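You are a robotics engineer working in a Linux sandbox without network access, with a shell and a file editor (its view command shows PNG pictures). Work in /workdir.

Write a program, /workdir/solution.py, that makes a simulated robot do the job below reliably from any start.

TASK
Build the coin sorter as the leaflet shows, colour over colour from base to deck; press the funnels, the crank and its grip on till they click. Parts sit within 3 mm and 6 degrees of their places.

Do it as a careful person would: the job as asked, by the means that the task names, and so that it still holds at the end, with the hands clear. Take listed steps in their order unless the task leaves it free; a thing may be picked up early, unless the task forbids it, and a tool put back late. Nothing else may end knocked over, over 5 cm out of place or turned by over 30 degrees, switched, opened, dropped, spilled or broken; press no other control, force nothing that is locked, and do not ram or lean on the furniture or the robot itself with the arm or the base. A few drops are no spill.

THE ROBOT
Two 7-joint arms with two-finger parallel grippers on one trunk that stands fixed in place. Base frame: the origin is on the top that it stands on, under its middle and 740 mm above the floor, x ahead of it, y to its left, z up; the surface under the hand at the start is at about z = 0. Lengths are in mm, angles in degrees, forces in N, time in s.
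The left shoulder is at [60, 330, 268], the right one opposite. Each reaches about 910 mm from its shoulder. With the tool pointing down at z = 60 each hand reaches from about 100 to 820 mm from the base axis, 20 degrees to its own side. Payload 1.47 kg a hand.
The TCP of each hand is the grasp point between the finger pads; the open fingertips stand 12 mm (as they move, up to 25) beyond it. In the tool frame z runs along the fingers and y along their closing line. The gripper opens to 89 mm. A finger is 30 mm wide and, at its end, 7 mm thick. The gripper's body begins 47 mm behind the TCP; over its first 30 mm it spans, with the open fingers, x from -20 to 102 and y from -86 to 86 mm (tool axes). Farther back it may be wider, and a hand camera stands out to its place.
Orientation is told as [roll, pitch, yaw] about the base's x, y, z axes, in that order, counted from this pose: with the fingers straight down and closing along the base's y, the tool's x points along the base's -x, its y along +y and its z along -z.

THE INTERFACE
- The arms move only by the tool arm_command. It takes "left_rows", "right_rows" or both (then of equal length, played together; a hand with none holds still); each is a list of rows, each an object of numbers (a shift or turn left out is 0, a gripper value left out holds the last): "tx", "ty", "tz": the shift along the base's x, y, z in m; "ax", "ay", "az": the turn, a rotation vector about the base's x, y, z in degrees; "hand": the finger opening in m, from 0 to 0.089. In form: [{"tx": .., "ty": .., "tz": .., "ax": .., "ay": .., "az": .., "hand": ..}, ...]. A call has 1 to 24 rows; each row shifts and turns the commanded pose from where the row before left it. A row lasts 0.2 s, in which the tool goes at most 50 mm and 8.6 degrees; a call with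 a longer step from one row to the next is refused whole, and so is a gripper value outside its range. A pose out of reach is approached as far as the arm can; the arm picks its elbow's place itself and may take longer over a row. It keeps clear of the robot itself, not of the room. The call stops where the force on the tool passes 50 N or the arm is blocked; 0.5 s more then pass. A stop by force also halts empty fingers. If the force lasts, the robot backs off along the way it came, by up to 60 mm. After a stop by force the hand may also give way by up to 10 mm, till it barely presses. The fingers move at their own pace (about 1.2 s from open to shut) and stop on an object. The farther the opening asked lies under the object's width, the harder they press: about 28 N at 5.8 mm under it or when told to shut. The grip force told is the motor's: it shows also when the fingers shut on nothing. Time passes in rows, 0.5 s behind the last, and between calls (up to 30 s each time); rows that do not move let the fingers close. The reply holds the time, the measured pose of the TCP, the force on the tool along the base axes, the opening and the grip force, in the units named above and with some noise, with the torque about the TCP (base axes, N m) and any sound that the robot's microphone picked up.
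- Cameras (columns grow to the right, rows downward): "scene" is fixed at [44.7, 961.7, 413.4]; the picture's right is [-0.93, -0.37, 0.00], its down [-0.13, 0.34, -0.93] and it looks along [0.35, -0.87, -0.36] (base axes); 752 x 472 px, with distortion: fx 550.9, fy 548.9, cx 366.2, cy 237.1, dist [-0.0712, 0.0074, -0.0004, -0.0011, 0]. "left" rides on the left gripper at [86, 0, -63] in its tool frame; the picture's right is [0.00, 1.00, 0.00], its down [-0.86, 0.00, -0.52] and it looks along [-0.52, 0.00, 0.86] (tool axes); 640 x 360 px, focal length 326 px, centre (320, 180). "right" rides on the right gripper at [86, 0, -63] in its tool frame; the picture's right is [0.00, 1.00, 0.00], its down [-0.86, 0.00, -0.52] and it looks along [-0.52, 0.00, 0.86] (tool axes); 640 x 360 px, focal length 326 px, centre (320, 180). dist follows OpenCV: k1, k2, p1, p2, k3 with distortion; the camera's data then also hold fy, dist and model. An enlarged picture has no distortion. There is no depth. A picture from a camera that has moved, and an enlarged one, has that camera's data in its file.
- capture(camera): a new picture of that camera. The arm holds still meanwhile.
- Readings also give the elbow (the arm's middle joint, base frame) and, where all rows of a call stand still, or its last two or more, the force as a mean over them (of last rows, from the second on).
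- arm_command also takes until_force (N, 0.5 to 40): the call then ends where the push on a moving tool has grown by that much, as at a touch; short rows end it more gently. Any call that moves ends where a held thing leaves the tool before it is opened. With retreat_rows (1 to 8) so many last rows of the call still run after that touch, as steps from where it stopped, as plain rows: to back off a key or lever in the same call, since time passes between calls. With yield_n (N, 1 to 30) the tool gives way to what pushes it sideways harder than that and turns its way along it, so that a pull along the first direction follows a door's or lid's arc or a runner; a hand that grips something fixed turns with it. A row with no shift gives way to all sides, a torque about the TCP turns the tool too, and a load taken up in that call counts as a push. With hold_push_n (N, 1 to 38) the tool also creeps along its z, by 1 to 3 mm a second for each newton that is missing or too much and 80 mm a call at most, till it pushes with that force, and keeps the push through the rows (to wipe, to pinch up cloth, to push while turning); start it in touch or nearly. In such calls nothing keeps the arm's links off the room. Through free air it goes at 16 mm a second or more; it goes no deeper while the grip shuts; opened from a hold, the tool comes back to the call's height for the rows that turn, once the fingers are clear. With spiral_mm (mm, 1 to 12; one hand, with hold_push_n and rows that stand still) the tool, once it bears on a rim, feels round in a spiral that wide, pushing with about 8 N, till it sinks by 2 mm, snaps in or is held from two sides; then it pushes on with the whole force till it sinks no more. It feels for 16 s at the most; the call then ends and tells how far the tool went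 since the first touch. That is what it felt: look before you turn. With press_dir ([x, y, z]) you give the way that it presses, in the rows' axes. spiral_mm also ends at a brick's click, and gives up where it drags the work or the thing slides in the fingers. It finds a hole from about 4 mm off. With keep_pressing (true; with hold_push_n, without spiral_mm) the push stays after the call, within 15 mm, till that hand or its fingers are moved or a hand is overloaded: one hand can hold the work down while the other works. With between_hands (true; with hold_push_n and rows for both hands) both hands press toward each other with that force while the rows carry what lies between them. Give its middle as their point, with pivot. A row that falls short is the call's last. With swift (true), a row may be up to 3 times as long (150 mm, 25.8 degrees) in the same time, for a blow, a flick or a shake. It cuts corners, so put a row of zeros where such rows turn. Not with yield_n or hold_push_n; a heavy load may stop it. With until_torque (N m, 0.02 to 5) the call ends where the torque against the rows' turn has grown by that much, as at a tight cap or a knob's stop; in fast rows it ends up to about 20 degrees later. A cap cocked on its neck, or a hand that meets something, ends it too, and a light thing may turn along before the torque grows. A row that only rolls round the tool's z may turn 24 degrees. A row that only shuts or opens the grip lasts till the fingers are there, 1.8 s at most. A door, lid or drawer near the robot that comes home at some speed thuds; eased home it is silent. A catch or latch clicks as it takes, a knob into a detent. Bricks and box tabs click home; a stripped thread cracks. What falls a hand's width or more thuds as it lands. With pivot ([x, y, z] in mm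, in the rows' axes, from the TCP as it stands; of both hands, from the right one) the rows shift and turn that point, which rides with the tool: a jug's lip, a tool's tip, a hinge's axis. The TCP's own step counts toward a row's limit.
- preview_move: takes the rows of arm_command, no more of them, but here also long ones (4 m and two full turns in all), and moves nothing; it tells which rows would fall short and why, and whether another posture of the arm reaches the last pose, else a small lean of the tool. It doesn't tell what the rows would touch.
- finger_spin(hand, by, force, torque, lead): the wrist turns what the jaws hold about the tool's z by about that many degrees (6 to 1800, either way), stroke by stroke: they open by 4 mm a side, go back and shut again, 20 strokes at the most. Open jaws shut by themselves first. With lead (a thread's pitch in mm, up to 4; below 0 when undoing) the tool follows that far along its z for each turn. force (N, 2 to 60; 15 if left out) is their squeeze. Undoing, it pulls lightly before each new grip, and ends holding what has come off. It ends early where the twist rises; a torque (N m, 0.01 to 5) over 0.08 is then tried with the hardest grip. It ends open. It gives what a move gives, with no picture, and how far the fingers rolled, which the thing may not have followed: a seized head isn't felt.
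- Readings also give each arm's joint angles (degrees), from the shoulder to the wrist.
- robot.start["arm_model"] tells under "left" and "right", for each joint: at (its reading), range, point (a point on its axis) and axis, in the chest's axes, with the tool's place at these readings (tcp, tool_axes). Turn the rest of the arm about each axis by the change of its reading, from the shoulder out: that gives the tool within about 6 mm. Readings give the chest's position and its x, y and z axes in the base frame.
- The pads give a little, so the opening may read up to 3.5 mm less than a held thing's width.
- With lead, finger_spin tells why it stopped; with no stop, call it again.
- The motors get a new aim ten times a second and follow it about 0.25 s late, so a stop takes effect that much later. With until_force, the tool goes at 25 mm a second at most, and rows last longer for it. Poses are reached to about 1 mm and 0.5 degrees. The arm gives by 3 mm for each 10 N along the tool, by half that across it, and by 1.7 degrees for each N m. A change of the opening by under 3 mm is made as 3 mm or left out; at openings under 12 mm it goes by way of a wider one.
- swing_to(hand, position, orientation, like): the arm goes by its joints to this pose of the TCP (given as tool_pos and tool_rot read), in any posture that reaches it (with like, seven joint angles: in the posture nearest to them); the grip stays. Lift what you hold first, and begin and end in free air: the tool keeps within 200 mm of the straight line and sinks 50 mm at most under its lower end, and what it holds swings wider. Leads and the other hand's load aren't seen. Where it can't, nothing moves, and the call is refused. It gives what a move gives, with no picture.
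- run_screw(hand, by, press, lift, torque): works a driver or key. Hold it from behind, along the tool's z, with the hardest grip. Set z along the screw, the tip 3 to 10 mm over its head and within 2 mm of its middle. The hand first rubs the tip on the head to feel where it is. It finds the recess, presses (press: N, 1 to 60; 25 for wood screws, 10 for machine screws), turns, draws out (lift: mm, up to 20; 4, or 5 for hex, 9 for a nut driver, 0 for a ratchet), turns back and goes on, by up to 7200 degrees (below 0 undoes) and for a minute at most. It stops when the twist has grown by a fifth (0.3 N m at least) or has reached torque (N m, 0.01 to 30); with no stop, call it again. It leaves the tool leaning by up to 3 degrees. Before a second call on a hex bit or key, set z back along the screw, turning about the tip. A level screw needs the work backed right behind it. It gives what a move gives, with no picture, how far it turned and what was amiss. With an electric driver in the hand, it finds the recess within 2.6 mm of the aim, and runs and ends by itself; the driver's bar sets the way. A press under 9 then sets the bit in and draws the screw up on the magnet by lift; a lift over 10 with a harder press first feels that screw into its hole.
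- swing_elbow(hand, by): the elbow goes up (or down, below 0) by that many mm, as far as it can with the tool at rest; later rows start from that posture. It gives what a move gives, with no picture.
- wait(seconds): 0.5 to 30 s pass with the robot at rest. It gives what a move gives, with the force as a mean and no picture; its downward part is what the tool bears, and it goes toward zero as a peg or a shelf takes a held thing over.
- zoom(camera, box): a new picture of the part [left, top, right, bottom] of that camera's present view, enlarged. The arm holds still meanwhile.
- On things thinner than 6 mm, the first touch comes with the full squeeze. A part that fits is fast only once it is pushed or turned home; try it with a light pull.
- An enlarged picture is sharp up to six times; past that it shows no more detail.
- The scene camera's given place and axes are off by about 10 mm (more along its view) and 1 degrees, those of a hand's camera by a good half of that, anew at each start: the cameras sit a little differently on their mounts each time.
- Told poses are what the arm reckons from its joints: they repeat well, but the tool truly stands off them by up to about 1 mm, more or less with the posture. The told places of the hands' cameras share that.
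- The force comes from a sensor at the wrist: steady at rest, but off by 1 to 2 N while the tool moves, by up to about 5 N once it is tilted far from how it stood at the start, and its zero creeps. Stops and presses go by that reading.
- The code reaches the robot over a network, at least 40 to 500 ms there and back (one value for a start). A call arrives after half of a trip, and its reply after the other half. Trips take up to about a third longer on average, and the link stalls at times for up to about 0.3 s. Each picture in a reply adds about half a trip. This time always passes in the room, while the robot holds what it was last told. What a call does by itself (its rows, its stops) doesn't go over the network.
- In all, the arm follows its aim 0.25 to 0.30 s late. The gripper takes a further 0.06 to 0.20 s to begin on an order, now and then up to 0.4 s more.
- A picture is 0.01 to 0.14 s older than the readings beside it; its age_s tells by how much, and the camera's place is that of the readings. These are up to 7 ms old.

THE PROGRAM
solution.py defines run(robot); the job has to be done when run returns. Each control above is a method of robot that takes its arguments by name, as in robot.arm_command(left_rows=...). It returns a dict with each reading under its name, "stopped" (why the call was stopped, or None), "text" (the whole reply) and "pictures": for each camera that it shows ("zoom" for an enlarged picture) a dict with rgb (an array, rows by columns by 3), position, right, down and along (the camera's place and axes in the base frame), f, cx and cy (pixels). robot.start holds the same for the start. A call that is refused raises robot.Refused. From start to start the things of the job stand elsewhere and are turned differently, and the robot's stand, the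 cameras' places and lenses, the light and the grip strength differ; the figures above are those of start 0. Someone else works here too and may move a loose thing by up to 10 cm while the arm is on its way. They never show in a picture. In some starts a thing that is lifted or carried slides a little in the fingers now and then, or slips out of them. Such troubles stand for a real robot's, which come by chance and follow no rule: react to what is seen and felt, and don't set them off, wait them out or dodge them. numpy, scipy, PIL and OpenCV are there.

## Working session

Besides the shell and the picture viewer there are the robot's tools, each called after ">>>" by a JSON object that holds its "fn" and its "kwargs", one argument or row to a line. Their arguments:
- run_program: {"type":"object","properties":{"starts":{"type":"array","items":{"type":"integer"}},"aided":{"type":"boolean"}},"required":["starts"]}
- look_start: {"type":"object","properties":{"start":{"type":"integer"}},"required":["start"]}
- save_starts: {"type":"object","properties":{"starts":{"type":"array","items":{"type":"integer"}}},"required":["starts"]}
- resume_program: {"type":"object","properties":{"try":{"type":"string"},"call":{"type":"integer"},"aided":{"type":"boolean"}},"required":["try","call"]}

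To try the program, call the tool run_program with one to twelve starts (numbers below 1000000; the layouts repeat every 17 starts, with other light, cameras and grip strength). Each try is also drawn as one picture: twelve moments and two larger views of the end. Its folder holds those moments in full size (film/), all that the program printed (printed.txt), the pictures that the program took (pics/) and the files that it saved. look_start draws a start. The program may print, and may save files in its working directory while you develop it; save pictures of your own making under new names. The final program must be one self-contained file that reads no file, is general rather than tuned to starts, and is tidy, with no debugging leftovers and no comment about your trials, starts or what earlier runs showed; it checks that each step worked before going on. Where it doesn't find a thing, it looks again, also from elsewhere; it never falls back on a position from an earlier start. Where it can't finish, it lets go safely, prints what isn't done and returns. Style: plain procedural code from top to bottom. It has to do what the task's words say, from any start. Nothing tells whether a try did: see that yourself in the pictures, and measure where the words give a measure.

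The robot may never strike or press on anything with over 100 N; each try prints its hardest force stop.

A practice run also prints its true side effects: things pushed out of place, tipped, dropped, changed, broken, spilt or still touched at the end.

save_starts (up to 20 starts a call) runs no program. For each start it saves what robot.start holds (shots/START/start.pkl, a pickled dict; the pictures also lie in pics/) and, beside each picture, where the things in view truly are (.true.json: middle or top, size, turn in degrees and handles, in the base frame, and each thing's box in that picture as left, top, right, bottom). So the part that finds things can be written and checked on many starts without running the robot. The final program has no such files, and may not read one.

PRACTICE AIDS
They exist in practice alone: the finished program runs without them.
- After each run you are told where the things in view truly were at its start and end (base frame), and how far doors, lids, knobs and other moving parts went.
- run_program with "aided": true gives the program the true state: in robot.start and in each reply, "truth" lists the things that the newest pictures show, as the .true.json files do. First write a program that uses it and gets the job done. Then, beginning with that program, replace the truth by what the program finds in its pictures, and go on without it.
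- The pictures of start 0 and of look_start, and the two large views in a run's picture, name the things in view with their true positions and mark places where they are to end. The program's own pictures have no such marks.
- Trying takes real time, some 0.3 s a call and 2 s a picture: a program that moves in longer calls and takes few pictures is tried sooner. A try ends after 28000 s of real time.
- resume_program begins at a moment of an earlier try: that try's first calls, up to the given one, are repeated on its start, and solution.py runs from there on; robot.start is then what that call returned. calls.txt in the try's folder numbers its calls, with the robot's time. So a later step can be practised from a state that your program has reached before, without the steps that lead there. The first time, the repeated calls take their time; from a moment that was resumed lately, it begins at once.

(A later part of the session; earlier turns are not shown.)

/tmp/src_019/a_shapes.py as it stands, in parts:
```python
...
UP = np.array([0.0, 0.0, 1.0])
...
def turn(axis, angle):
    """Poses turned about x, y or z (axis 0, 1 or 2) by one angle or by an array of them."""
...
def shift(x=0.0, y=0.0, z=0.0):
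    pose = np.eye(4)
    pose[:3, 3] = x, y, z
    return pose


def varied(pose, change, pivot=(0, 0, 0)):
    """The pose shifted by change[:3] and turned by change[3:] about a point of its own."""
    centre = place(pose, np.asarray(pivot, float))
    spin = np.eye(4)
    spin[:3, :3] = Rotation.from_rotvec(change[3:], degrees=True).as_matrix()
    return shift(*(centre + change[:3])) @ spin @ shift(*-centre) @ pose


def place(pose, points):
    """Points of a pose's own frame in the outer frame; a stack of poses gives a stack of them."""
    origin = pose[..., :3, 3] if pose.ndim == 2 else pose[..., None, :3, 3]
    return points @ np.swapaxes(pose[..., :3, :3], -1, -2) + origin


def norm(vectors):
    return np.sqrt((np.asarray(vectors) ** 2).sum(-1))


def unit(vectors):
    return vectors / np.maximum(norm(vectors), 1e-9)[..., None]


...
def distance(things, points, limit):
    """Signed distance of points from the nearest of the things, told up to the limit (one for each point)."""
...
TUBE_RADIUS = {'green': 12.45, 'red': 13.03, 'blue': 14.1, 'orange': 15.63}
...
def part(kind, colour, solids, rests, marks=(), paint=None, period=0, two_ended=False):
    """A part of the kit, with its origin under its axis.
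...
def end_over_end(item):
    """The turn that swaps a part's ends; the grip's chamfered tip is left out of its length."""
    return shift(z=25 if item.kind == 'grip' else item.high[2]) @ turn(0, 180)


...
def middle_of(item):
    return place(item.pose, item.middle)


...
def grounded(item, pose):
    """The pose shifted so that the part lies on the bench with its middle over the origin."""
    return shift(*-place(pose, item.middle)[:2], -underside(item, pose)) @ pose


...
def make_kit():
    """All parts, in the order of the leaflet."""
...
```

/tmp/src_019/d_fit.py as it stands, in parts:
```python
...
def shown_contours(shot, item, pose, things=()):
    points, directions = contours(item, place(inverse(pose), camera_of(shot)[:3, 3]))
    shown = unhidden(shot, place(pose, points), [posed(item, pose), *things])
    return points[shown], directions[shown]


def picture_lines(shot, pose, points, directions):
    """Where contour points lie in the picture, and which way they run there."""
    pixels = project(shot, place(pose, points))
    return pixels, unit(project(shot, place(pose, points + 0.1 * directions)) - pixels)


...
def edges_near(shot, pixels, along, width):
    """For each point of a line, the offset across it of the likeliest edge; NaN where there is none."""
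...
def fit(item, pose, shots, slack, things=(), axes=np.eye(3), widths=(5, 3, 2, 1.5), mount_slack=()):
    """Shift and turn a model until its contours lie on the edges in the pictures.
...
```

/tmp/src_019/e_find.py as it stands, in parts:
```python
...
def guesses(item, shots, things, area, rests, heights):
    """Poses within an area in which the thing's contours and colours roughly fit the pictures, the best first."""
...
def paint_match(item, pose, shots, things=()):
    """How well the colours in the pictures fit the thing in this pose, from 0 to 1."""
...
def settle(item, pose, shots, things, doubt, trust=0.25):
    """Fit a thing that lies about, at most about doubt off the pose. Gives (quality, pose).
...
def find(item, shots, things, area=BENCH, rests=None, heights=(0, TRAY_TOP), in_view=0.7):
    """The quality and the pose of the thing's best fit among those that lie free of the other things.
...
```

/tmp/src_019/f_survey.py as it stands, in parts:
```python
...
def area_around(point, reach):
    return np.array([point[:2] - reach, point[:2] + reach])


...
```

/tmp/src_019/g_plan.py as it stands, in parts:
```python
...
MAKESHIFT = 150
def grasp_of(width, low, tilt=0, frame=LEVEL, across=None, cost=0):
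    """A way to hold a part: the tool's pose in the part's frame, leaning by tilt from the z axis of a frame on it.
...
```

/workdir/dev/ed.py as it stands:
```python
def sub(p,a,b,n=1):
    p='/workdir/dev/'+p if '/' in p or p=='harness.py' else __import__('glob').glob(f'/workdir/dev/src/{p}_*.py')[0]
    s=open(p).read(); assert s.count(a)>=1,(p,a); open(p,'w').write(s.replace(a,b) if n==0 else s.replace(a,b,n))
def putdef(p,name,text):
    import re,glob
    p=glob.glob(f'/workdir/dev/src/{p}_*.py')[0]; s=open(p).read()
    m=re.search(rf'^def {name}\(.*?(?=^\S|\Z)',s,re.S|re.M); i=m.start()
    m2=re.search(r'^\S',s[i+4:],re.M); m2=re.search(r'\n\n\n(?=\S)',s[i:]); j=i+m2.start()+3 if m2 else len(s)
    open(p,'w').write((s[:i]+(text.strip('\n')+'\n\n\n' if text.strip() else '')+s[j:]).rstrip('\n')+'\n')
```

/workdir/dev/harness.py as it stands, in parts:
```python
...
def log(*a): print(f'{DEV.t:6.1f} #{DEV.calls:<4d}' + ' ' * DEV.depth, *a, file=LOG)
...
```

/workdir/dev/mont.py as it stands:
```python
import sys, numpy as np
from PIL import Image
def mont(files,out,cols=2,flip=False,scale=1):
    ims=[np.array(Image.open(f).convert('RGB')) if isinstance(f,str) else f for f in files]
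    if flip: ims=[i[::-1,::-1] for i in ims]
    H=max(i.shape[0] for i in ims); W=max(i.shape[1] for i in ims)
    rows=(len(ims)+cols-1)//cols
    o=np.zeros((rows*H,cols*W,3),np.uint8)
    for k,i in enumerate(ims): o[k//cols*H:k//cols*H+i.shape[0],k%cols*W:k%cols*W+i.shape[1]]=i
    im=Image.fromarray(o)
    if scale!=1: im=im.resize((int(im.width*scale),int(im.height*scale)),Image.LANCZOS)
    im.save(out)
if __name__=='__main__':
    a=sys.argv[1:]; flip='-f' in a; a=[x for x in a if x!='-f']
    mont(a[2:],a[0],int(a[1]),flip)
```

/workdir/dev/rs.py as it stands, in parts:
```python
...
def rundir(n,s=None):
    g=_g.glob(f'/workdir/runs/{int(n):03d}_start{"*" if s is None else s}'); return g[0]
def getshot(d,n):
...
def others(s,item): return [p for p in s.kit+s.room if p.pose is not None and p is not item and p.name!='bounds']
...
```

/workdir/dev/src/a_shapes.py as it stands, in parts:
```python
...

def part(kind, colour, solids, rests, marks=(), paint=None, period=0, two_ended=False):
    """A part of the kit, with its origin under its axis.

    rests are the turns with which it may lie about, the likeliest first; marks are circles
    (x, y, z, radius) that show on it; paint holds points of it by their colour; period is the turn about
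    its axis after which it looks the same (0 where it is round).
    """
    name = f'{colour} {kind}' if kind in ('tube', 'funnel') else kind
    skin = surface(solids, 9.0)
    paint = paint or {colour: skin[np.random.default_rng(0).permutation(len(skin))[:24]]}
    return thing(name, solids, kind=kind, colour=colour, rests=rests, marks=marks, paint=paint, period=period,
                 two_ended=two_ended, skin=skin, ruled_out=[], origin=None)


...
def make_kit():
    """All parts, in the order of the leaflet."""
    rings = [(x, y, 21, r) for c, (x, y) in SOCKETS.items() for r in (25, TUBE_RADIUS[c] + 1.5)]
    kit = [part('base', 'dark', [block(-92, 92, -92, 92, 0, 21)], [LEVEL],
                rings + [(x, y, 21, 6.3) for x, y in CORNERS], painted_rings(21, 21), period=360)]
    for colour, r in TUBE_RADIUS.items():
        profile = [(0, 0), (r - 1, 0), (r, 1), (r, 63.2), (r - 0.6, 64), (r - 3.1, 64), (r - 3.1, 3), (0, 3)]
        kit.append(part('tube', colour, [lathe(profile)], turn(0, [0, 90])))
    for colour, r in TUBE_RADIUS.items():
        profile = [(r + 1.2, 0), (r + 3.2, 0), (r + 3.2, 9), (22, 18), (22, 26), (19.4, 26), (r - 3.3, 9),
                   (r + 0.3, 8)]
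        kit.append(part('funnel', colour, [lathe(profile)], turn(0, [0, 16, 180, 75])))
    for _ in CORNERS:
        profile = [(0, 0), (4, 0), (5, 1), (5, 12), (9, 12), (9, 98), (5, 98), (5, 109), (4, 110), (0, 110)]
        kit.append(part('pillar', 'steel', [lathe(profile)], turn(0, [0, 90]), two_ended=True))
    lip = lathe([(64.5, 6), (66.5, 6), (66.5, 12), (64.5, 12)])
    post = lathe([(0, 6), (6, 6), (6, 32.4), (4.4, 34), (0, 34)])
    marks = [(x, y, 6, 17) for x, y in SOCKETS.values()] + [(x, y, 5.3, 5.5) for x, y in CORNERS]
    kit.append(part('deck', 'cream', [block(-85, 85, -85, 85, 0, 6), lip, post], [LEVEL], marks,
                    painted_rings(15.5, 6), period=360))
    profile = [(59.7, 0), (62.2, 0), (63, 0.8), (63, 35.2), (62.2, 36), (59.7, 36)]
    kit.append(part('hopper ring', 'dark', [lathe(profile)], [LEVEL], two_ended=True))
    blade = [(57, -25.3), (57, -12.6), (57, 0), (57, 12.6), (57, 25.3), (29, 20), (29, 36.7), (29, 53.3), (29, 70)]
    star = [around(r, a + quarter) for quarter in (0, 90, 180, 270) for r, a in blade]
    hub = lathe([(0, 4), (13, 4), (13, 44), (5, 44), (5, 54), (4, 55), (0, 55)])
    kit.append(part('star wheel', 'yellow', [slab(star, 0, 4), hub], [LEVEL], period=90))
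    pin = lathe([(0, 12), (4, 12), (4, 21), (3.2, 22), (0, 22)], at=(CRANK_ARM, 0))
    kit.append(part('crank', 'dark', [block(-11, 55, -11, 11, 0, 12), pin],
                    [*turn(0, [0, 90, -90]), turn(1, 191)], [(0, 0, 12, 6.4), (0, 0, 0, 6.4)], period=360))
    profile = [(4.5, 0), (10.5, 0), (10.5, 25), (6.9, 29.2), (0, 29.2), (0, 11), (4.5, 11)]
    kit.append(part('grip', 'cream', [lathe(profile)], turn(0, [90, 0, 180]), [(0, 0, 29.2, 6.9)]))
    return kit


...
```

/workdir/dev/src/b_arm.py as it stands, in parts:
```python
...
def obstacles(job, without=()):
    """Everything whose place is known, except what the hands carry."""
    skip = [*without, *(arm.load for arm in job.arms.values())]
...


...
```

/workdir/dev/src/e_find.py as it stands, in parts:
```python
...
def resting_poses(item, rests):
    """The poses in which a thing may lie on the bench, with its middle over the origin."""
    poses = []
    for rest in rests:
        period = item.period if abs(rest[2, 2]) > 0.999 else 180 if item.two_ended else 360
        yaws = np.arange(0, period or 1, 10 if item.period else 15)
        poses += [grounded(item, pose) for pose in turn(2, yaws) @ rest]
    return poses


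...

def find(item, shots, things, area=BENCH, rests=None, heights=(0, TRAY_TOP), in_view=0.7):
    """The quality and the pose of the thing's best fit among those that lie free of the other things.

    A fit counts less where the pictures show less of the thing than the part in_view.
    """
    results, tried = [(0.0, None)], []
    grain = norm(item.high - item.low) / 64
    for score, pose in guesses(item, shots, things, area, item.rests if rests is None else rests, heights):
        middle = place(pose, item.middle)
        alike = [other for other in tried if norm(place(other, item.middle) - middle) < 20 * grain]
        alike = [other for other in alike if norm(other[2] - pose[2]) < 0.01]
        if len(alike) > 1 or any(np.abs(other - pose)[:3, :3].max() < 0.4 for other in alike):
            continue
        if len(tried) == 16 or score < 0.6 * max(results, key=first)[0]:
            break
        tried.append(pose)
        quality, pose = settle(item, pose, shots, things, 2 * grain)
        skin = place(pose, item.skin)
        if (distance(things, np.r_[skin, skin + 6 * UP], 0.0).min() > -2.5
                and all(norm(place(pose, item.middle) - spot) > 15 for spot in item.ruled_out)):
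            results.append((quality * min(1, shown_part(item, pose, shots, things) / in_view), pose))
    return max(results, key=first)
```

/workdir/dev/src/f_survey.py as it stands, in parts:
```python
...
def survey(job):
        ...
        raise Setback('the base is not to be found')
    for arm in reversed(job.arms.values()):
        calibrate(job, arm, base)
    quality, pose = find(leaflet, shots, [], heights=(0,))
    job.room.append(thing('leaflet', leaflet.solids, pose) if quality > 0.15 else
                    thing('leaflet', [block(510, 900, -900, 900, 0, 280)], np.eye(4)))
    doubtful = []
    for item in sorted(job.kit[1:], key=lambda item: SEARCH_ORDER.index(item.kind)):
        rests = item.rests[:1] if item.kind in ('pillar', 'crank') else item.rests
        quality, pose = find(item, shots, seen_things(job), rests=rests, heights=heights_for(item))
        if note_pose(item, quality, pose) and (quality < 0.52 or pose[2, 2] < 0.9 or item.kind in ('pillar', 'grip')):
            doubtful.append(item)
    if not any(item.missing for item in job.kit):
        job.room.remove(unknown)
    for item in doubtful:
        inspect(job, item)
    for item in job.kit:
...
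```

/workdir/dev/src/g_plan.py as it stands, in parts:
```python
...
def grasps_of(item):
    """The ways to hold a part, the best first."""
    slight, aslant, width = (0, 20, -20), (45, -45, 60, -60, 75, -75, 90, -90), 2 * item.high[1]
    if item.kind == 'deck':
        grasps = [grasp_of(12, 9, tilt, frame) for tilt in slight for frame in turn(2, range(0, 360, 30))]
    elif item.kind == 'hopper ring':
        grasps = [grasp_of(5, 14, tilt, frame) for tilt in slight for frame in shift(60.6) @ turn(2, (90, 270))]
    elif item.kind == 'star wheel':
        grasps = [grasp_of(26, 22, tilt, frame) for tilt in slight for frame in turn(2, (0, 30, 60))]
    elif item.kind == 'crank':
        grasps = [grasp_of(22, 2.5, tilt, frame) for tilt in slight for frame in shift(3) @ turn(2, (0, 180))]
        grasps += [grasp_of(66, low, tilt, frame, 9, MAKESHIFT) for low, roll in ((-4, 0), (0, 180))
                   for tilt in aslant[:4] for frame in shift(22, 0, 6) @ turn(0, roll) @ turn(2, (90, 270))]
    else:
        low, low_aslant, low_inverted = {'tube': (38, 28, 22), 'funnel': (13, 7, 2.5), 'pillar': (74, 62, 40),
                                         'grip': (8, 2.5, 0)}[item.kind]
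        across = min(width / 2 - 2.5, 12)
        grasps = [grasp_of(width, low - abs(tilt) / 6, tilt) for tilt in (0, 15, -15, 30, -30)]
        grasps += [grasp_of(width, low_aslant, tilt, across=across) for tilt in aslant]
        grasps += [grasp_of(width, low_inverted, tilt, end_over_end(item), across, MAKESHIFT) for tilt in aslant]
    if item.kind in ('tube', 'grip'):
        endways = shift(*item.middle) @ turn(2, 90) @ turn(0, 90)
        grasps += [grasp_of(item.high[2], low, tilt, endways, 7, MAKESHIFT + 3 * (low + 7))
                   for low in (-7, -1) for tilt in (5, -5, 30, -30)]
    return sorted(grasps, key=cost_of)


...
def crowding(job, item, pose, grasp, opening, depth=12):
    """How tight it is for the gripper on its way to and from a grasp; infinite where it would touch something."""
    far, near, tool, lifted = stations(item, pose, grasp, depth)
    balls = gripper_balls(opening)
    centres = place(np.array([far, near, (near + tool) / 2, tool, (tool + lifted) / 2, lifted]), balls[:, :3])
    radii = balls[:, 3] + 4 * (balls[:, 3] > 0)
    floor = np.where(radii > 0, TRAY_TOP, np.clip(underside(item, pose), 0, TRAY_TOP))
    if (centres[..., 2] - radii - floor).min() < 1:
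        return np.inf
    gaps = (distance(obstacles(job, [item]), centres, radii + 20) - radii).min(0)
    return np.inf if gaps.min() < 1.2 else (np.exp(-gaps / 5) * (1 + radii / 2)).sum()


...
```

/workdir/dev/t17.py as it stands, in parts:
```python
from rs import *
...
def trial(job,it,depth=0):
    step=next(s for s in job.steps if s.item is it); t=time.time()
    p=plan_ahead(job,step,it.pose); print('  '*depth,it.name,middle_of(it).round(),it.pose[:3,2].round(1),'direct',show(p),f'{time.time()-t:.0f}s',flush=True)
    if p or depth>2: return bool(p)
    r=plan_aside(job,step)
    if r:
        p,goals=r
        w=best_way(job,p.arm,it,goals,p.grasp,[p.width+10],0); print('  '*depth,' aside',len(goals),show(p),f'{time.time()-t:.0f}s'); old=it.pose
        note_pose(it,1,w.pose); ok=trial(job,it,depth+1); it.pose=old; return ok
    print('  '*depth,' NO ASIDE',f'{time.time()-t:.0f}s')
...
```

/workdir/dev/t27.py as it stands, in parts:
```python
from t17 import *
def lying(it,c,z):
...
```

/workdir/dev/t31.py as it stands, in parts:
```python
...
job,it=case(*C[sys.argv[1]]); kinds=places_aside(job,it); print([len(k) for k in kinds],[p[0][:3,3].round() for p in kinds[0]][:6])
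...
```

>>> {"fn": "resume_program", "kwargs": {
  "try": "019_start213",
  "call": 289
}}

```text
start 213: the program ran to its end; ended at 588 s after 2 calls; force stops 0; side effects: cs quarter tube is still touched; picture: runs/025_start213/film.png
truly, at the start (base frame, mm): sorter base middle [282.0, 140.0, 11.0], turned -9.0 degrees; dime sorting tube middle [485.0, -198.0, 12.0], turned -89.0 degrees; cent sorting tube middle [462.0, -73.0, 32.0], turned 119.0 degrees; nickel sorting tube middle [302.0, -222.0, 40.0], turned 177.0 degrees; quarter sorting tube middle [347.0, -120.0, 40.0], turned 72.0 degrees; sorter pillar middle [407.0, -36.0, 64.0], turned -90.0 degrees; sorter pillar middle [407.0, -102.0, 64.0], turned -90.0 degrees; sorter pillar middle [407.0, -168.0, 64.0], turned -90.0 degrees; sorter pillar middle [407.0, -234.0, 64.0], turned -90.0 degrees; sorting deck middle [430.0, 485.0, 37.0], turned -90.0 degrees; hopper ring middle [268.0, 343.0, 26.0], turned -90.0 degrees; star wheel middle [236.0, 538.0, 36.0], turned -156.0 degrees; dime funnel middle [330.0, -34.0, 21.0], turned 37.0 degrees; cent funnel middle [142.0, -187.0, 13.0], turned -30.0 degrees; nickel funnel middle [205.0, -89.0, 13.0], turned 42.0 degrees; quarter funnel middle [263.0, -168.0, 21.0], turned -90.0 degrees
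truly, at the end (base frame, mm): sorter base middle [282.0, 140.0, 11.0], turned -9.0 degrees; dime sorting tube middle [476.0, 101.0, 13.0], turned 180.0 degrees; cent sorting tube middle [307.0, 106.0, 41.0], turned 146.0 degrees; nickel sorting tube middle [317.0, 165.0, 41.0], turned -131.0 degrees; quarter sorting tube middle [256.0, 177.0, 165.0], turned -110.0 degrees; sorter pillar middle [407.0, -36.0, 64.0], turned -90.0 degrees; sorter pillar middle [407.0, -102.0, 64.0], turned -90.0 degrees; sorter pillar middle [407.0, -168.0, 64.0], turned -90.0 degrees; sorter pillar middle [407.0, -234.0, 64.0], turned -90.0 degrees; sorting deck middle [430.0, 485.0, 37.0], turned -90.0 degrees; hopper ring middle [268.0, 343.0, 26.0], turned -90.0 degrees; star wheel middle [236.0, 538.0, 36.0], turned -156.0 degrees; dime funnel middle [330.0, -34.0, 21.0], turned 37.0 degrees; cent funnel middle [142.0, -187.0, 13.0], turned -30.0 degrees; nickel funnel middle [205.0, -89.0, 13.0], turned 42.0 degrees; quarter funnel middle [263.0, -168.0, 21.0], turned -90.0 degrees
[  41.     8.3   13.   123.5   34.5   80.9 -141.4] [163.1 -39.7 167.3]
[ 40.  -1.  19. 131.   7.  85. -86.] True 1 [ 43.  -0.  16. 131.   7.  85. -86.] [185.  74. 156.]
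[ 38. -10.  25. 138. -21.  89. -30.] True 1 [ 35. -10.  28. 138. -21.  89. -30.] [254. 161. 189.]
```

>>> {"fn": "resume_program", "kwargs": {
  "try": "019_start215",
  "call": 612
}}

```text
start 215: the program ran to its end; ended at 1082 s after 4 calls; force stops 0; side effects: none; picture: runs/026_start215/film.png
truly, at the start (base frame, mm): sorter base middle [372.0, 144.0, 11.0], turned -82.0 degrees; dime sorting tube middle [314.0, -126.0, 40.0], turned 90.0 degrees; cent sorting tube middle [464.0, -215.0, 32.0], turned 75.0 degrees; nickel sorting tube middle [335.0, -234.0, 40.0], turned -90.0 degrees; quarter sorting tube middle [485.0, -58.0, 15.0], turned -92.0 degrees; sorter pillar middle [407.0, -36.0, 64.0], turned -90.0 degrees; sorter pillar middle [407.0, -102.0, 64.0], turned -90.0 degrees; sorter pillar middle [407.0, -168.0, 64.0], turned -90.0 degrees; sorter pillar middle [407.0, -234.0, 64.0], turned -90.0 degrees; sorting deck middle [430.0, 485.0, 37.0], turned -90.0 degrees; hopper ring middle [227.0, 371.0, 26.0], turned 91.0 degrees; star wheel middle [260.0, 510.0, 36.0], turned -90.0 degrees; dime funnel middle [263.0, -102.0, 21.0], turned -90.0 degrees; cent funnel middle [155.0, -215.0, 13.0], turned 72.0 degrees; nickel funnel middle [310.0, -10.0, 21.0], turned -104.0 degrees; quarter funnel middle [244.0, -168.0, 21.0], turned -120.0 degrees
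truly, at the end (base frame, mm): sorter base middle [372.0, 144.0, 11.0], turned -82.0 degrees; dime sorting tube middle [338.0, 170.0, 41.0], turned 130.0 degrees; cent sorting tube middle [346.0, 111.0, 41.0], turned 114.0 degrees; nickel sorting tube middle [406.0, 119.0, 41.0], turned -40.0 degrees; quarter sorting tube middle [397.0, 178.0, 41.0], turned -175.0 degrees; sorter pillar middle [309.0, 62.0, 64.0], turned -81.0 degrees; sorter pillar middle [542.0, 66.0, 9.0], turned 9.0 degrees; sorter pillar middle [265.0, 271.0, 17.0], turned -32.0 degrees; sorter pillar middle [434.0, 227.0, 64.0], turned -154.0 degrees; sorting deck middle [430.0, 485.0, 37.0], turned -90.0 degrees; hopper ring middle [227.0, 371.0, 26.0], turned 91.0 degrees; star wheel middle [260.0, 510.0, 36.0], turned -90.0 degrees; dime funnel middle [338.0, 170.0, 78.0], turned -55.0 degrees; cent funnel middle [346.0, 111.0, 78.0], turned -22.0 degrees; nickel funnel middle [406.0, 119.0, 78.0], turned -84.0 degrees; quarter funnel middle [397.0, 178.0, 78.0], turned -79.0 degrees
[ 79.1  -9.7 -11.9 164.6 -42.2  63.3 158.6] [233.8 220.7  63.3]
[ 81. -15. -13. 161. -42.  70. 108.] True 1 [ 81. -15. -13. 161. -42.  70. 108.] [250. 201. 101.]
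[ 82. -20. -13. 157. -42.  77.  58.] True 1 [ 83. -20. -15. 157. -42.  77.  58.] [263. 188. 142.]
[ 84. -26. -14. 154. -42.  84.   8.] True 1 [ 85. -26. -15. 154. -42.  84.   8.] [272. 183. 185.]
[ 85. -31. -15. 150. -42.  91. -42.] True 1 [ 87. -31. -17. 150. -42.  91. -41.] [277. 185. 226.]
```

```bash
cd /workdir/dev; cat t31.py; python - <<'P'
from ed import *
sub('g','''    gaps = (distance(obstacles(job, [item]), centres, radii + 20) - radii).min(0)
''','''    body = [other for other in job.room if other.name in ('foot', 'stand')]
    gaps = np.minimum(distance(obstacles(job, [item]), centres, radii + 20), distance(body, centres, radii + 32) - 12)
    gaps = (gaps - radii).min(0)
''')
sub('g','''        low, low_aslant, low_inverted = {'tube': (38, 28, 22), 'funnel': (13, 7, 2.5), 'pillar': (74, 62, 40),
                                         'grip': (8, 2.5, 0)}[item.kind]
        across = min(width / 2 - 2.5, 12)
        grasps = [grasp_of(width, low - abs(tilt) / 6, tilt) for tilt in (0, 15, -15, 30, -30)]
        grasps += [grasp_of(width, low_aslant, tilt, across=across) for tilt in aslant]
        grasps += [grasp_of(width, low_inverted, tilt, end_over_end(item), across, MAKESHIFT) for tilt in aslant]
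    if item.kind in ('tube', 'grip'):
''','''        low, low_aslant, low_inverted = {'tube': (38, 28, 22), 'funnel': (13, 7, 14), 'pillar': (74, 62, 40),
                                         'grip': (8, 2.5, 0)}[item.kind]
        across = min(width / 2 - 2.5, 12)
        grasps = [grasp_of(width, low - abs(tilt) / 6, tilt) for tilt in (0, 15, -15, 30, -30)]
        grasps += [grasp_of(width, low_aslant, tilt, across=across) for tilt in aslant]
        if item.kind == 'funnel':
            width = 2 * item.solids[0].outline[1, 0]
        grasps += [grasp_of(width, low_inverted, tilt, end_over_end(item), across, MAKESHIFT) for tilt in aslant]
    if item.kind in ('tube', 'funnel', 'grip'):
''')
P
OMP_NUM_THREADS=1 python t27.py 205 213 210 207
```

```text
from t27 import *
job,it=case(*C[sys.argv[1]]); kinds=places_aside(job,it); print([len(k) for k in kinds],[p[0][:3,3].round() for p in kinds[0]][:6])
poses=same_poses(it,it.pose)
if it.two_ended: poses=np.concatenate([poses,poses@end_over_end(it)])
for g in grasps_of(it):
    for arm in job.arms.values():
        w=best_way(job,arm,it,poses,g.pose,(g.width+14,g.width+6))
        if w: print(round(g.cost),g.width,g.pose[:3,2].round(1),g.pose[:3,3].round(),arm.name,'pick',round(w.cost),[(o and round(o.cost)) for o in (best_way(job,arm,it,np.concatenate(k),g.pose,[g.width+10],0) for k in kinds)])
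== 205
 red funnel [ 242. -208.   22.] [-0. -0. -1.] direct None 0s
  aside 30 (289, 'left', array([-0.6, -0.4, -0.7]), np.float64(32.46), 'cam', array([-121.,   -0.,    0.])) 64s
   red funnel [380. 580.  20.] [ 0.7 -0.7  0.3] direct (111, 'left', array([-0.5,  0.5, -0.7]), np.float64(44.0), 'cam', array([-113.,    0.,   47.])) 1s
== 213
 blue funnel [202. -23.  13.] [ 0.  0. -1.] direct None 0s
  aside 24 (371, 'right', array([-0.7, -0. , -0.7]), np.float64(34.6), 'cam', array([-121.,   -0.,    0.])) 69s
   blue funnel [ 180. -160.   20.] [ 1.  -0.   0.3] direct (97, 'left', array([-0.5, -0.2, -0.8]), np.float64(44.0), 'cam', array([ -1.,   0., 140.])) 2s
== 210
 green funnel [290. 139.  40.] [0.  0.9 0.3] direct None 1s
  aside 16 (295, 'right', array([ 0.5,  0.3, -0.8]), np.float64(26.0), 'cam', array([  40., -124.,   13.])) 71s
   green funnel [140.  60.  20.] [ 0.7 -0.7  0.3] direct (101, 'left', array([-0.6,  0.6, -0.5]), np.float64(44.0), 'cam', array([-103.,    0.,   76.])) 2s
== 207
 red funnel [269. -42.  23.] [ 0. -1.  0.] direct (137, 'left', array([ 0.2,  0.3, -0.9]), np.float64(44.0), 'cam', array([ 53.,   0., 127.])) 2s
```

```bash
cd /workdir/dev; python - <<'P'
from ed import *
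sub('g',"(13, 7, 14)","(13, 7, 16.3)")
sub('g','''        if item.kind == 'funnel':
            width = 2 * item.solids[0].outline[1, 0]
''','''        if item.kind == 'funnel':
            # Upside down, it is taken by its collar.
            width, across = 2 * (TUBE_RADIUS[item.colour] + 3.2), 17
''')
P
OMP_NUM_THREADS=1 python t27.py 205 213 & cat t25.py t26.py; wait
```

```text
from rs import *
import re
def lines_of(it,pose,S,T):
    L=[(s,*shown_contours(s,it,pose,T)) for s in S]; return [l for l in L if len(l[1])>8]
def sh(it,pose,S,T):
    L=lines_of(it,pose,S,T)
    if not L: return -1
    return np.mean(np.concatenate([np.nan_to_num(np.exp(-edges_near(s,*picture_lines(s,pose,p,d),1.5)**2/2)) for s,p,d in L]))
TRUE={208:[(611,-446)],212:[(535,-22),(527,-82)],215:[(542,66),(265,271)],217:[(472,116)],214:[(350,-125),(304,134)],209:[]}
for st in (208,212,215,217,214,209):
    d=rundir(19,st); seen=set()
    for l in open(d+'/log.txt'):
        m=re.search(r'inspect pillar = (\w+) shot(\d+) q([\d.]+) <\[(.*?)\] z\[(.*?)\]',l)
        if not m: continue
        n=int(m[2]); o=np.array(m[4].split(),float); z=unit(np.array(m[5].split(),float))
        if abs(z[2])>.5: continue
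        S=[getshot(d,n-1),getshot(d,n)]; it=make_kit()[9]; x=unit(np.cross(np.cross(z,UP),z)); P=np.eye(4); P[:3,:3]=np.c_[x,np.cross(z,x),z]; P[:3,3]=o
        c=place(P,it.middle); true=any(norm(c[:2]-t)<20 for t in TRUE[st])
        if not true and float(m[3])<.27: continue
        T=[t for t in others(S[0],None) if not(t.name=='pillar' and abs(t.pose[2,2])<.5 and norm(middle_of(t)-c)<40)]
        P,q=fit(it,P,S,[2,2,2,1,1,1],T,widths=(3,2,1.5))
        print(st,n,'TRUE ' if true else 'false',c.round(),m[3],f'share {q:.2f} raw {sh(it,P,S,T):.2f} paint {paint_match(it,P,S,T):.2f} shifted',[round(sh(it,P@shift(z=k),S,T),2) for k in (-30,30,-60,60)],flush=True)
from rs import *
ims=[]
for st,n,c in((217,143,(472,116)),(212,86,(535,-22)),(215,86,(542,66)),(214,236,(350,-125))):
    d=rundir(19,st); S=[getshot(d,n-1),getshot(d,n)]; it=make_kit()[9]
    T=[t for t in others(S[0],None) if not(t.name=='pillar' and abs(t.pose[2,2])<.5)]
    q,P=find(it,S,T,area_around(np.array(c,float),15),heights=(0,8)); it.pose=P; print(st,q,middle_of(it).round(),P[:3,2])
    for s in S:
        pts=project(s,place(P,it.skin)); cc=pts.mean(0); h=np.ptp(pts,axis=0).max()*.62
        im=cv2.resize(s.rgb,None,fx=2,fy=2,interpolation=cv2.INTER_CUBIC); p,dd=shown_contours(s,it,P,T); px,al=picture_lines(s,P,p,dd); f=np.isfinite(edges_near(s,px,al,1.5))
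        for u,g in zip(px,f): cv2.circle(im,tuple(int(v) for v in (u+.5)*2),2,(0,255,0) if g else (255,0,0),-1)
        M=np.array([[160/h/2,0,160-cc[0]*160/h],[0,160/h/2,160-cc[1]*160/h]]); ims.append(cv2.warpAffine(im,M,(320,320),flags=cv2.INTER_AREA))
mont(ims,'/tmp/v.png',4)
== 205
 red funnel [ 242. -208.   22.] [-0. -0. -1.] direct None 0s
  NO ASIDE 6s
== 213
 blue funnel [202. -23.  13.] [ 0.  0. -1.] direct None 0s
  NO ASIDE 4s
```

```bash
cd /workdir/dev; python - <<'P'
from ed import *
sub('a','''def part(kind, colour, solids, rests, marks=(), paint=None, period=0, two_ended=False):
    """A part of the kit, with its origin under its axis.

    rests are the turns with which it may lie about, the likeliest first; marks are circles
    (x, y, z, radius) that show on it; paint holds points of it by their colour; period is the turn about
    its axis after which it looks the same (0 where it is round).
    """''','''def part(kind, colour, solids, rests, marks=(), paint=None, period=0, two_ended=False, leans=()):
    """A part of the kit, with its origin under its axis.

    rests are the turns with which it may lie about, the likeliest first, and leans are the further tilts with
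    which it may lodge on something; marks are circles (x, y, z, radius) that show on it; paint holds points of it
    by their colour; period is the turn about its axis after which it looks the same (0 where it is round).
    """''')
sub('a','''two_ended=two_ended, skin=skin, ruled_out=[], origin=None)''','''two_ended=two_ended, leans=turn(0, leans), skin=skin, ruled_out=[], origin=None)''')
sub('a',"turn(0, [0, 90])))\n    for colour, r","turn(0, [0, 90]), leans=(75, 105)))\n    for colour, r")
sub('a',"turn(0, [0, 16, 180, 75])))","turn(0, [0, 16, 180, 75, 90, 105]),\n                        leans=(35, 55, 130, 160)))")
sub('a',"turn(0, [0, 90]), two_ended=True))","turn(0, [0, 90]), two_ended=True, leans=(78,)))")
sub('a',"[(0, 0, 29.2, 6.9)]))","[(0, 0, 29.2, 6.9)], leans=(72, 108)))")
sub('e',"""    for score, pose in guesses(item, shots, things, area, item.rests if rests is None else rests, heights):
""","""    rests = [*item.rests, *item.leans] if rests is None else rests
    for score, pose in guesses(item, shots, things, area, rests, heights):
""")
sub('f',"rests = item.rests[:1] if item.kind in ('pillar', 'crank') else item.rests","rests = item.rests[:1 if item.kind in ('pillar', 'crank') else 4]")
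P
OMP_NUM_THREADS=1 python t27.py 205 213 & 
cat > t34.py <<'P'
from rs import *
import re
def raw(it,pose,S,T):
    L=[(s,*shown_contours(s,it,pose,T)) for s in S]; L=[l for l in L if len(l[1])>8]
    if not L: return 0
    return np.mean(np.concatenate([np.nan_to_num(np.exp(-edges_near(s,*picture_lines(s,pose,p,d),1.5)**2/2)) for s,p,d in L]))
TRUE={208:[(611,-446)],212:[(535,-22),(527,-82)],215:[(542,66),(265,271)],217:[(472,116)],214:[(350,-125),(304,134)],209:[]}
for st in (208,212,215,217,214,209):
    d=rundir(19,st); seen=[]
    for l in open(d+'/log.txt'):
        m=re.search(r'inspect pillar = (\w+) shot(\d+) q([\d.]+) <\[(.*?)\] z\[(.*?)\]',l)
        if not m: continue
        n=int(m[2]); o=np.array(m[4].split(),float); z=unit(np.array(m[5].split(),float))
        if abs(z[2])>.5: continue
        S=[getshot(d,n-1),getshot(d,n)]; it=make_kit()[9]; x=unit(np.cross(np.cross(z,UP),z)); P=np.eye(4); P[:3,:3]=np.c_[x,np.cross(z,x),z]; P[:3,3]=o
        c=place(P,it.middle); true=any(norm(c[:2]-t)<20 for t in TRUE[st])
        if (not true and float(m[3])<.33) or sum(norm(c-s)<20 for s in seen)>1: continue
        seen.append(c)
        T=[t for t in others(S[0],None) if not(t.name=='pillar' and abs(t.pose[2,2])<.5 and norm(middle_of(t)-c)<40)]
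        t=time.time(); ac=np.cross(z,UP)
        R=[fit(it,shift(*(ac*a+r*UP+z*s))@P,S,[3,3,3,2,2,2],T,widths=(4,3,2,1.5)) for a in (-6,-3,0,3,6) for r in (-4,0,4) for s in (-5,5)]
        Q,q=max(R,key=lambda r:r[1])
        print(st,n,'TRUE ' if true else 'false',c.round(),m[3],f'-> {q:.2f} raw {raw(it,Q,S,T):.2f} paint {paint_match(it,Q,S,T):.2f} shifted',[round(raw(it,Q@shift(z=k),S,T),2) for k in (-90,90)],(place(Q,it.middle)-c).round(),f'{time.time()-t:.0f}s',flush=True)
P
OMP_NUM_THREADS=1 python t34.py | sed 's/np.float64//g'; wait
```

```text
== 205
 red funnel [ 242. -208.   22.] [-0. -0. -1.] direct None 0s
208 138 false [457. 561.  26.] 0.41 -> 0.51 raw 0.65 paint 0.99 shifted [(0.13), (0.02)] [ 6. -1. -8.] 1s
208 156 false [398. 562.  25.] 0.41 -> 0.31 raw 0.41 paint 1.00 shifted [(0.15), (0.36)] [ 5.  5. -8.] 1s
208 190 false [398. 562.  26.] 0.39 -> 0.26 raw 0.30 paint 1.00 shifted [(0.11), (0.22)] [-8.  1. -2.] 1s
208 244 false [503. 456.  32.] 0.34 -> 0.33 raw 0.43 paint 0.96 shifted [(0.22), (0.05)] [ 4.  2. -7.] 1s
208 254 false [352. 515.  25.] 0.38 -> 0.52 raw 0.54 paint 0.97 shifted [(0.05), (0.41)] [ 1.  5. -3.] 1s
208 280 false [333. 522.  45.] 0.38 -> 0.35 raw 0.38 paint 0.98 shifted [(0.06), (0.25)] [6. 7. 3.] 1s
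208 308 TRUE  [ 611. -446.    9.] 0.60 -> 0.41 raw 0.53 paint 0.87 shifted [(0.04), (0.07)] [-1. -5. -4.] 1s
212 42 false [472. 402.  10.] 0.57 -> 0.60 raw 0.60 paint 1.00 shifted [(0.37), (0.01)] [-7.  3.  4.] 1s
212 86 TRUE  [536. -23.   9.] 0.30 -> 0.47 raw 0.59 paint 1.00 shifted [(0.06), (0.07)] [ 0. -4. -7.] 1s
212 106 TRUE  [527. -82.   9.] 0.68 -> 0.68 raw 0.76 paint 0.99 shifted [(0.04), (0.05)] [-0. -0.  0.] 1s
212 112 TRUE  [540. -22.  17.] 0.34 -> 0.34 raw 0.41 paint 1.00 shifted [(0.18), (0.08)] [ 3. -5. -3.] 1s
212 124 false [238. 282.  15.] 0.33 -> 0.26 raw 0.36 paint 0.99 shifted [(0.04), (0.44)] [-7.  3. -5.] 1s
212 128 false [398. 562.  25.] 0.34 -> 0.36 raw 0.52 paint 1.00 shifted [(0.22), (0.36)] [ 4.  5. -9.] 1s
212 148 false [398. 562.  25.] 0.41 -> 0.30 raw 0.35 paint 1.00 shifted [(0.24), (0.27)] [-4.  4. -1.] 1s
212 152 false [244. 285.   9.] 0.33 -> 0.34 raw 0.47 paint 0.99 shifted [(0.11), (0.41)] [ 8. -4. -0.] 1s
212 266 false [454. 406.  35.] 0.42 -> 0.25 raw 0.26 paint 0.94 shifted [(0.12), (0.04)] [ 7.  1. -5.] 1s
212 318 false [469. 570.   9.] 0.44 -> 0.47 raw 0.60 paint 1.00 shifted [(0.55), (0.05)] [-5. -5. -3.] 1s
215 74 TRUE  [266. 271.  17.] 0.75 -> 0.48 raw 0.62 paint 0.99 shifted [(0.1), (0.15)] [2. 2. 1.] 1s
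215 86 TRUE  [545.  66.  13.] 0.33 -> 0.30 raw 0.42 paint 0.97 shifted [(0.07), (0.18)] [-2. -3. -3.] 1s
215 100 false [515. 447.   9.] 0.52 -> 0.50 raw 0.64 paint 0.73 shifted [(0.51), (0.19)] [-4.  5.  1.] 1s
215 116 TRUE  [265. 271.  17.] 0.77 -> 0.48 raw 0.58 paint 0.99 shifted [(0.08), (0.1)] [-1. -1. -1.] 1s
217 111 false [211. 227.  14.] 0.40 -> 0.39 raw 0.48 paint 0.97 shifted [(0.13), (0.34)] [-5.  3. -5.] 1s
217 121 TRUE  [469. 120.   9.] 0.37 -> 0.49 raw 0.52 paint 0.99 shifted [(0.04), (0.12)] [ 2. -4. -2.] 1s
217 125 false [463. 479.  16.] 0.34 -> 0.37 raw 0.50 paint 0.78 shifted [(0.11), (0.57)] [ 3. -5. -5.] 1s
217 143 TRUE  [469. 119.   9.] 0.38 -> 0.35 raw 0.40 paint 0.99 shifted [(0.05), (0.08)] [ 4. -2.  3.] 1s
217 160 false [304. 478.  25.] 0.47 -> 0.44 raw 0.45 paint 0.95 shifted [(0.05), (0.38)] [-2.  6. -4.] 1s
214 122 false [ 403. -261.   10.] 0.35 -> 0.36 raw 0.37 paint 0.93 shifted [(0.25), (0.02)] [-4.  5. -1.] 1s
214 134 false [503. 443.  33.] 0.41 -> 0.34 raw 0.42 paint 1.00 shifted [(0.45), (0.01)] [ 3. -4. -6.] 1s
214 156 false [209. 314.   9.] 0.34 -> 0.26 raw 0.36 paint 1.00 shifted [(0.21), (0.19)] [ 0. -4. -5.] 1s
214 170 false [513. 448.   9.] 0.43 -> 0.45 raw 0.62 paint 0.86 shifted [(0.59), (0.2)] [-2.  7.  1.] 1s
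214 210 TRUE  [ 351. -128.   17.] 0.40 -> 0.26 raw 0.29 paint 0.95 shifted [(0.02), (0.09)] [ 3. -2. -3.] 1s
214 234 false [593.  13.  11.] 0.36 -> 0.29 raw 0.33 paint 0.75 shifted [(0.04), (0.26)] [-7. -1.  2.] 1s
214 236 TRUE  [ 351. -130.   16.] 0.41 -> 0.29 raw 0.33 paint 0.86 shifted [(0.04), (0.08)] [ 2.  4. -4.] 1s
214 254 false [596. 436.  16.] 0.35 -> 0.19 raw 0.19 paint 0.86 shifted [(0.06), (0.09)] [6. 5. 6.] 1s
214 286 false [391. 567.   9.] 0.44 -> 0.58 raw 0.63 paint 1.00 shifted [(0.07), (0.5)] [ 6. -4.  3.] 1s
209 72 false [ 507. -122.    9.] 0.77 -> 0.40 raw 0.55 paint 0.97 shifted [(0.15), (0.14)] [ 2. -3. -0.] 1s
  aside 38 (278, 'left', array([-0.6, -0.4, -0.7]), 32.46, 'cam', array([-116.,   -0.,   -2.])) 145s
   red funnel [380. 580.  22.] [-0.7  0.7  0. ] direct (119, 'left', array([ 0.6, -0.6, -0.5]), np.float64(44.0), 'cam', array([-113.,    0.,   47.])) 1s
== 213
 blue funnel [202. -23.  13.] [ 0.  0. -1.] direct None 0s
  aside 176 (248, 'right', array([-0.7,  0.2, -0.7]), 34.6, 'cam', array([  -5.,   -0., -123.])) 163s
   blue funnel [ 180. -160.   25.] [-1.   0.  -0.3] direct (229, 'right', array([ 0.9, -0. , -0.5]), np.float64(44.0), 'cam', array([-121.,    0.,   18.])) 1s
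```

```bash
cd /workdir/dev; cat > t35.py <<'P'
from rs import *
import dv
G=find.__globals__
CASES=[(208,308,(611,-446)),(212,86,(535,-22)),(212,106,(527,-82)),(212,112,(535,-22)),(215,74,(265,271)),(215,86,(542,66)),(217,121,(472,116)),(217,143,(472,116)),(214,210,(350,-125)),(214,236,(350,-125)),(209,72,(507,-122))]
def rp(step):
    def resting_poses(item, rests):
        poses = []
        for rest in rests:
            period = item.period if abs(rest[2, 2]) > 0.999 else 180 if item.two_ended else 360
            poses += [grounded(item, pose) for pose in turn(2, np.arange(0, period or 1, step)) @ rest]
        return poses
    return resting_poses
rng=np.random.default_rng(0)
for st,n,c in CASES[int(sys.argv[1])::2]:
    d=rundir(19,st); S=[getshot(d,n-1),getshot(d,n)]; it=make_kit()[9]
    T=[t for t in others(S[0],None) if not(t.name=='pillar' and abs(t.pose[2,2])<.5 and norm(middle_of(t)[:2]-c)<40)]
    out=[]
    for step in (15,5):
        G['resting_poses']=rp(step); t=time.time()
        q,P=find(it,S,T,area_around(np.array(c,float),15),heights=(0,8)); out.append(f'{q:.2f} {place(P,it.middle).round()} {P[:3,2].round(2)} {time.time()-t:.0f}s')
    best=(fit(it,P,S,[.01]*6,T)[1],P); t=time.time()
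    for k in range(60):
        Q,s=fit(it,varied(best[1],rng.normal(0,1,6)*[3,3,3,2,2,2],it.middle),S,[3,3,3,3,3,3],T,widths=(8,5,3,2,1.5))
        if s>best[0]: best=(s,Q)
    print(st,n,*out,f'| {best[0]:.2f} {place(best[1],it.middle).round()} {best[1][:3,2].round(2)} {time.time()-t:.0f}s',flush=True)
P
OMP_NUM_THREADS=1 python t35.py 0 & OMP_NUM_THREADS=1 python t35.py 1; wait
```

```text
208 308 0.44 [ 612. -449.    5.] [ 0.78  0.63 -0.  ] 1s 0.60 [ 611. -446.    9.] [ 0.77  0.63 -0.  ] 1s | 0.63 [ 611. -446.    9.] [ 0.78  0.63 -0.01] 2s
212 86 0.40 [535. -24.   8.] [-0.01 -1.   -0.  ] 1s 0.40 [535. -24.   8.] [-0.01 -1.   -0.  ] 1s | 0.82 [533. -24.   8.] [ 0.04 -1.    0.01] 1s
212 106 0.68 [527. -82.   9.] [ 0.7  -0.71  0.  ] 1s 0.67 [527. -82.   9.] [ 0.7  -0.71  0.  ] 1s | 0.77 [527. -83.   9.] [ 0.7  -0.71 -0.01] 2s
212 112 0.36 [537. -22.   9.] [ 0.02 -1.   -0.  ] 1s 0.73 [534. -22.   8.] [ 0.1 -1.   0. ] 1s | 0.76 [534. -22.   8.] [ 0.09 -1.    0.01] 2s
215 74 0.75 [266. 271.  17.] [ 0.53  0.85 -0.  ] 1s 0.75 [266. 271.  17.] [ 0.53  0.85 -0.  ] 1s | 0.77 [266. 271.  17.] [ 0.53  0.85 -0.  ] 2s
215 86 0.36 [543.  70.  21.] [ 0.17 -0.98  0.07] 1s 0.84 [542.  66.   8.] [ 0.15 -0.99 -0.  ] 0s | 0.85 [542.  66.   8.] [ 0.16 -0.99 -0.  ] 2s
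217 121 0.38 [474. 114.   9.] [ 0.75  0.66 -0.  ] 1s 0.78 [472. 115.   9.] [ 0.78  0.62 -0.  ] 1s | 0.78 [472. 115.   9.] [ 0.78  0.62 -0.  ] 2s
217 143 0.38 [474. 114.   9.] [ 0.75  0.67 -0.  ] 1s 0.74 [472. 115.   9.] [ 0.78  0.62 -0.  ] 1s | 0.75 [472. 115.   9.] [ 0.78  0.62 -0.  ] 1s
214 210 0.43 [ 351. -127.   18.] [0.91 0.42 0.05] 1s 0.51 [ 351. -126.   18.] [0.89 0.42 0.15] 1s | 0.67 [ 350. -125.   20.] [0.91 0.4  0.1 ] 2s
214 236 0.49 [ 352. -122.    8.] [0.91 0.42 0.02] 1s 0.48 [ 350. -125.   19.] [0.91 0.41 0.08] 1s | 0.57 [ 352. -124.   18.] [0.91 0.38 0.16] 2s
209 72 0.76 [ 507. -122.    9.] [ 0.49 -0.87 -0.  ] 0s 0.76 [ 507. -122.    9.] [ 0.49 -0.87 -0.  ] 1s | 0.78 [ 507. -122.    9.] [ 0.49 -0.87 -0.  ] 2s
```

```bash
cd /workdir/dev; python - <<'P'
from ed import *
sub('e',"yaws = np.arange(0, period or 1, 10 if item.period else 15)","yaws = np.arange(0, period or 1, 10 if item.period else 5 if item.kind == 'pillar' else 15)")
sub('e','''def find(item, shots''','''def settle_lying_pillar(item, quality, pose, shots, things):
    """Fit a lying pillar again from nearby, since its gleam and its shadow run along it as its edges do.

    A fit whose edges go on beyond its ends has caught some longer thing, and counts for less.
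    """
    for change in np.random.default_rng(0).normal(0, [3, 3, 3, 0, 0, 3], (20, 6)):
        if 0.25 < quality < 0.7:
            again = settle(item, varied(pose, change, item.middle), shots, things, 2)
            quality, pose = max((quality, pose), again, key=first)
    beyond = max(fit(item, pose @ shift(z=end), shots, [0.01] * 6, things, widths=[1.5])[1] for end in (-90, 90))
    return quality * np.interp(beyond, (0.1, 0.5), (0.9, 0.45)), pose


def find(item, shots''')
sub('e','''        skin = place(pose, item.skin)
        if (distance''','''        if item.kind == 'pillar' and abs(pose[2, 2]) < 0.5:
            quality, pose = settle_lying_pillar(item, quality, pose, shots, things)
        skin = place(pose, item.skin)
        if (distance''')
P
cat > t34.py <<'P'
from rs import *
import re
TRUE={208:[(611,-446)],212:[(535,-22),(527,-82)],215:[(542,66),(265,271)],217:[(472,116)],214:[(350,-125),(304,134)],209:[(507,-122)]}
for st in (208,212,215,217,214,209)[int(sys.argv[1])::2]:
    d=rundir(19,st); seen=[]
    for l in open(d+'/log.txt'):
        m=re.search(r'inspect pillar = (\w+) shot(\d+) q([\d.]+) <\[(.*?)\] z\[(.*?)\]',l)
        if not m: continue
        n=int(m[2]); o=np.array(m[4].split(),float); z=unit(np.array(m[5].split(),float))
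        if abs(z[2])>.5: continue
        S=[getshot(d,n-1),getshot(d,n)]; it=make_kit()[9]; c=o+55*z; true=any(norm(c[:2]-t)<20 for t in TRUE[st])
        if (not true and float(m[3])<.36) or sum(norm(c-s)<20 for s in seen)>1: continue
        seen.append(c)
        T=[t for t in others(S[0],None) if not(t.name=='pillar' and abs(t.pose[2,2])<.5 and norm(middle_of(t)-c)<40)]
        t=time.time(); q,P=find(it,S,T,area_around(c,15),heights=(0,8)+((c[2]-9,) if c[2]>21 else ()))
        print(st,n,'TRUE ' if true else 'false',c.round(),m[3],f'-> {q:.2f}',P is not None and place(P,it.middle).round(),f'{time.time()-t:.0f}s',flush=True)
P
(OMP_NUM_THREADS=1 python t34.py 0 & OMP_NUM_THREADS=1 python t34.py 1; wait) | sort -k3,3
```

```text
208 308 TRUE  [ 611. -446.    9.] 0.60 -> 0.56 [ 611. -446.    9.] 3s
209 72 TRUE  [ 507. -122.    9.] 0.77 -> 0.69 [ 507. -122.    9.] 2s
212 106 TRUE  [527. -82.   9.] 0.68 -> 0.64 [527. -82.   9.] 4s
212 112 TRUE  [540. -22.  17.] 0.34 -> 0.65 [534. -22.   8.] 4s
212 86 TRUE  [536. -23.   9.] 0.30 -> 0.71 [533. -24.   8.] 5s
214 210 TRUE  [ 351. -128.   17.] 0.40 -> 0.53 [ 350. -125.   20.] 6s
214 236 TRUE  [ 351. -130.   16.] 0.41 -> 0.48 [ 351. -123.   10.] 6s
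215 116 TRUE  [265. 271.  17.] 0.77 -> 0.69 [265. 271.  17.] 2s
215 74 TRUE  [266. 271.  17.] 0.75 -> 0.68 [266. 271.  17.] 2s
215 86 TRUE  [545.  66.  13.] 0.33 -> 0.75 [542.  66.   8.] 2s
217 121 TRUE  [469. 120.   9.] 0.37 -> 0.69 [472. 115.   9.] 2s
217 143 TRUE  [469. 119.   9.] 0.38 -> 0.66 [472. 115.   9.] 2s
208 138 false [457. 561.  26.] 0.41 -> 0.26 [464. 566.   7.] 6s
208 156 false [398. 562.  25.] 0.41 -> 0.13 [395. 578.  24.] 3s
208 190 false [398. 562.  26.] 0.39 -> 0.10 [388. 579.  23.] 2s
208 254 false [352. 515.  25.] 0.38 -> 0.16 [344. 519.   9.] 3s
208 280 false [333. 522.  45.] 0.38 -> 0.31 [339. 533.  48.] 13s
212 148 false [398. 562.  25.] 0.41 -> 0.24 [415. 561.  62.] 3s
212 254 false [398. 563.  25.] 0.39 -> 0.24 [389. 570.  -1.] 3s
212 266 false [454. 406.  35.] 0.42 -> 0.13 [462. 399.  47.] 4s
212 308 false [238. 282.  14.] 0.36 -> 0.36 [253. 270.  -1.] 2s
212 318 false [469. 570.   9.] 0.44 -> 0.13 [462. 583.   1.] 1s
212 42 false [472. 402.  10.] 0.57 -> 0.17 [472. 403.   7.] 8s
214 134 false [503. 443.  33.] 0.41 -> 0.37 [511. 460.  10.] 12s
214 170 false [513. 448.   9.] 0.43 -> 0.34 [513. 457.   3.] 12s
214 234 false [593.  13.  11.] 0.36 -> 0.29 [582.   3.  32.] 5s
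214 286 false [391. 567.   9.] 0.44 -> 0.22 [389. 563.  -4.] 3s
215 100 false [515. 447.   9.] 0.52 -> 0.34 [511. 447.  10.] 12s
217 111 false [211. 227.  14.] 0.40 -> 0.21 [200. 237.   4.] 3s
217 160 false [304. 478.  25.] 0.47 -> 0.17 [306. 470.  14.] 10s
```

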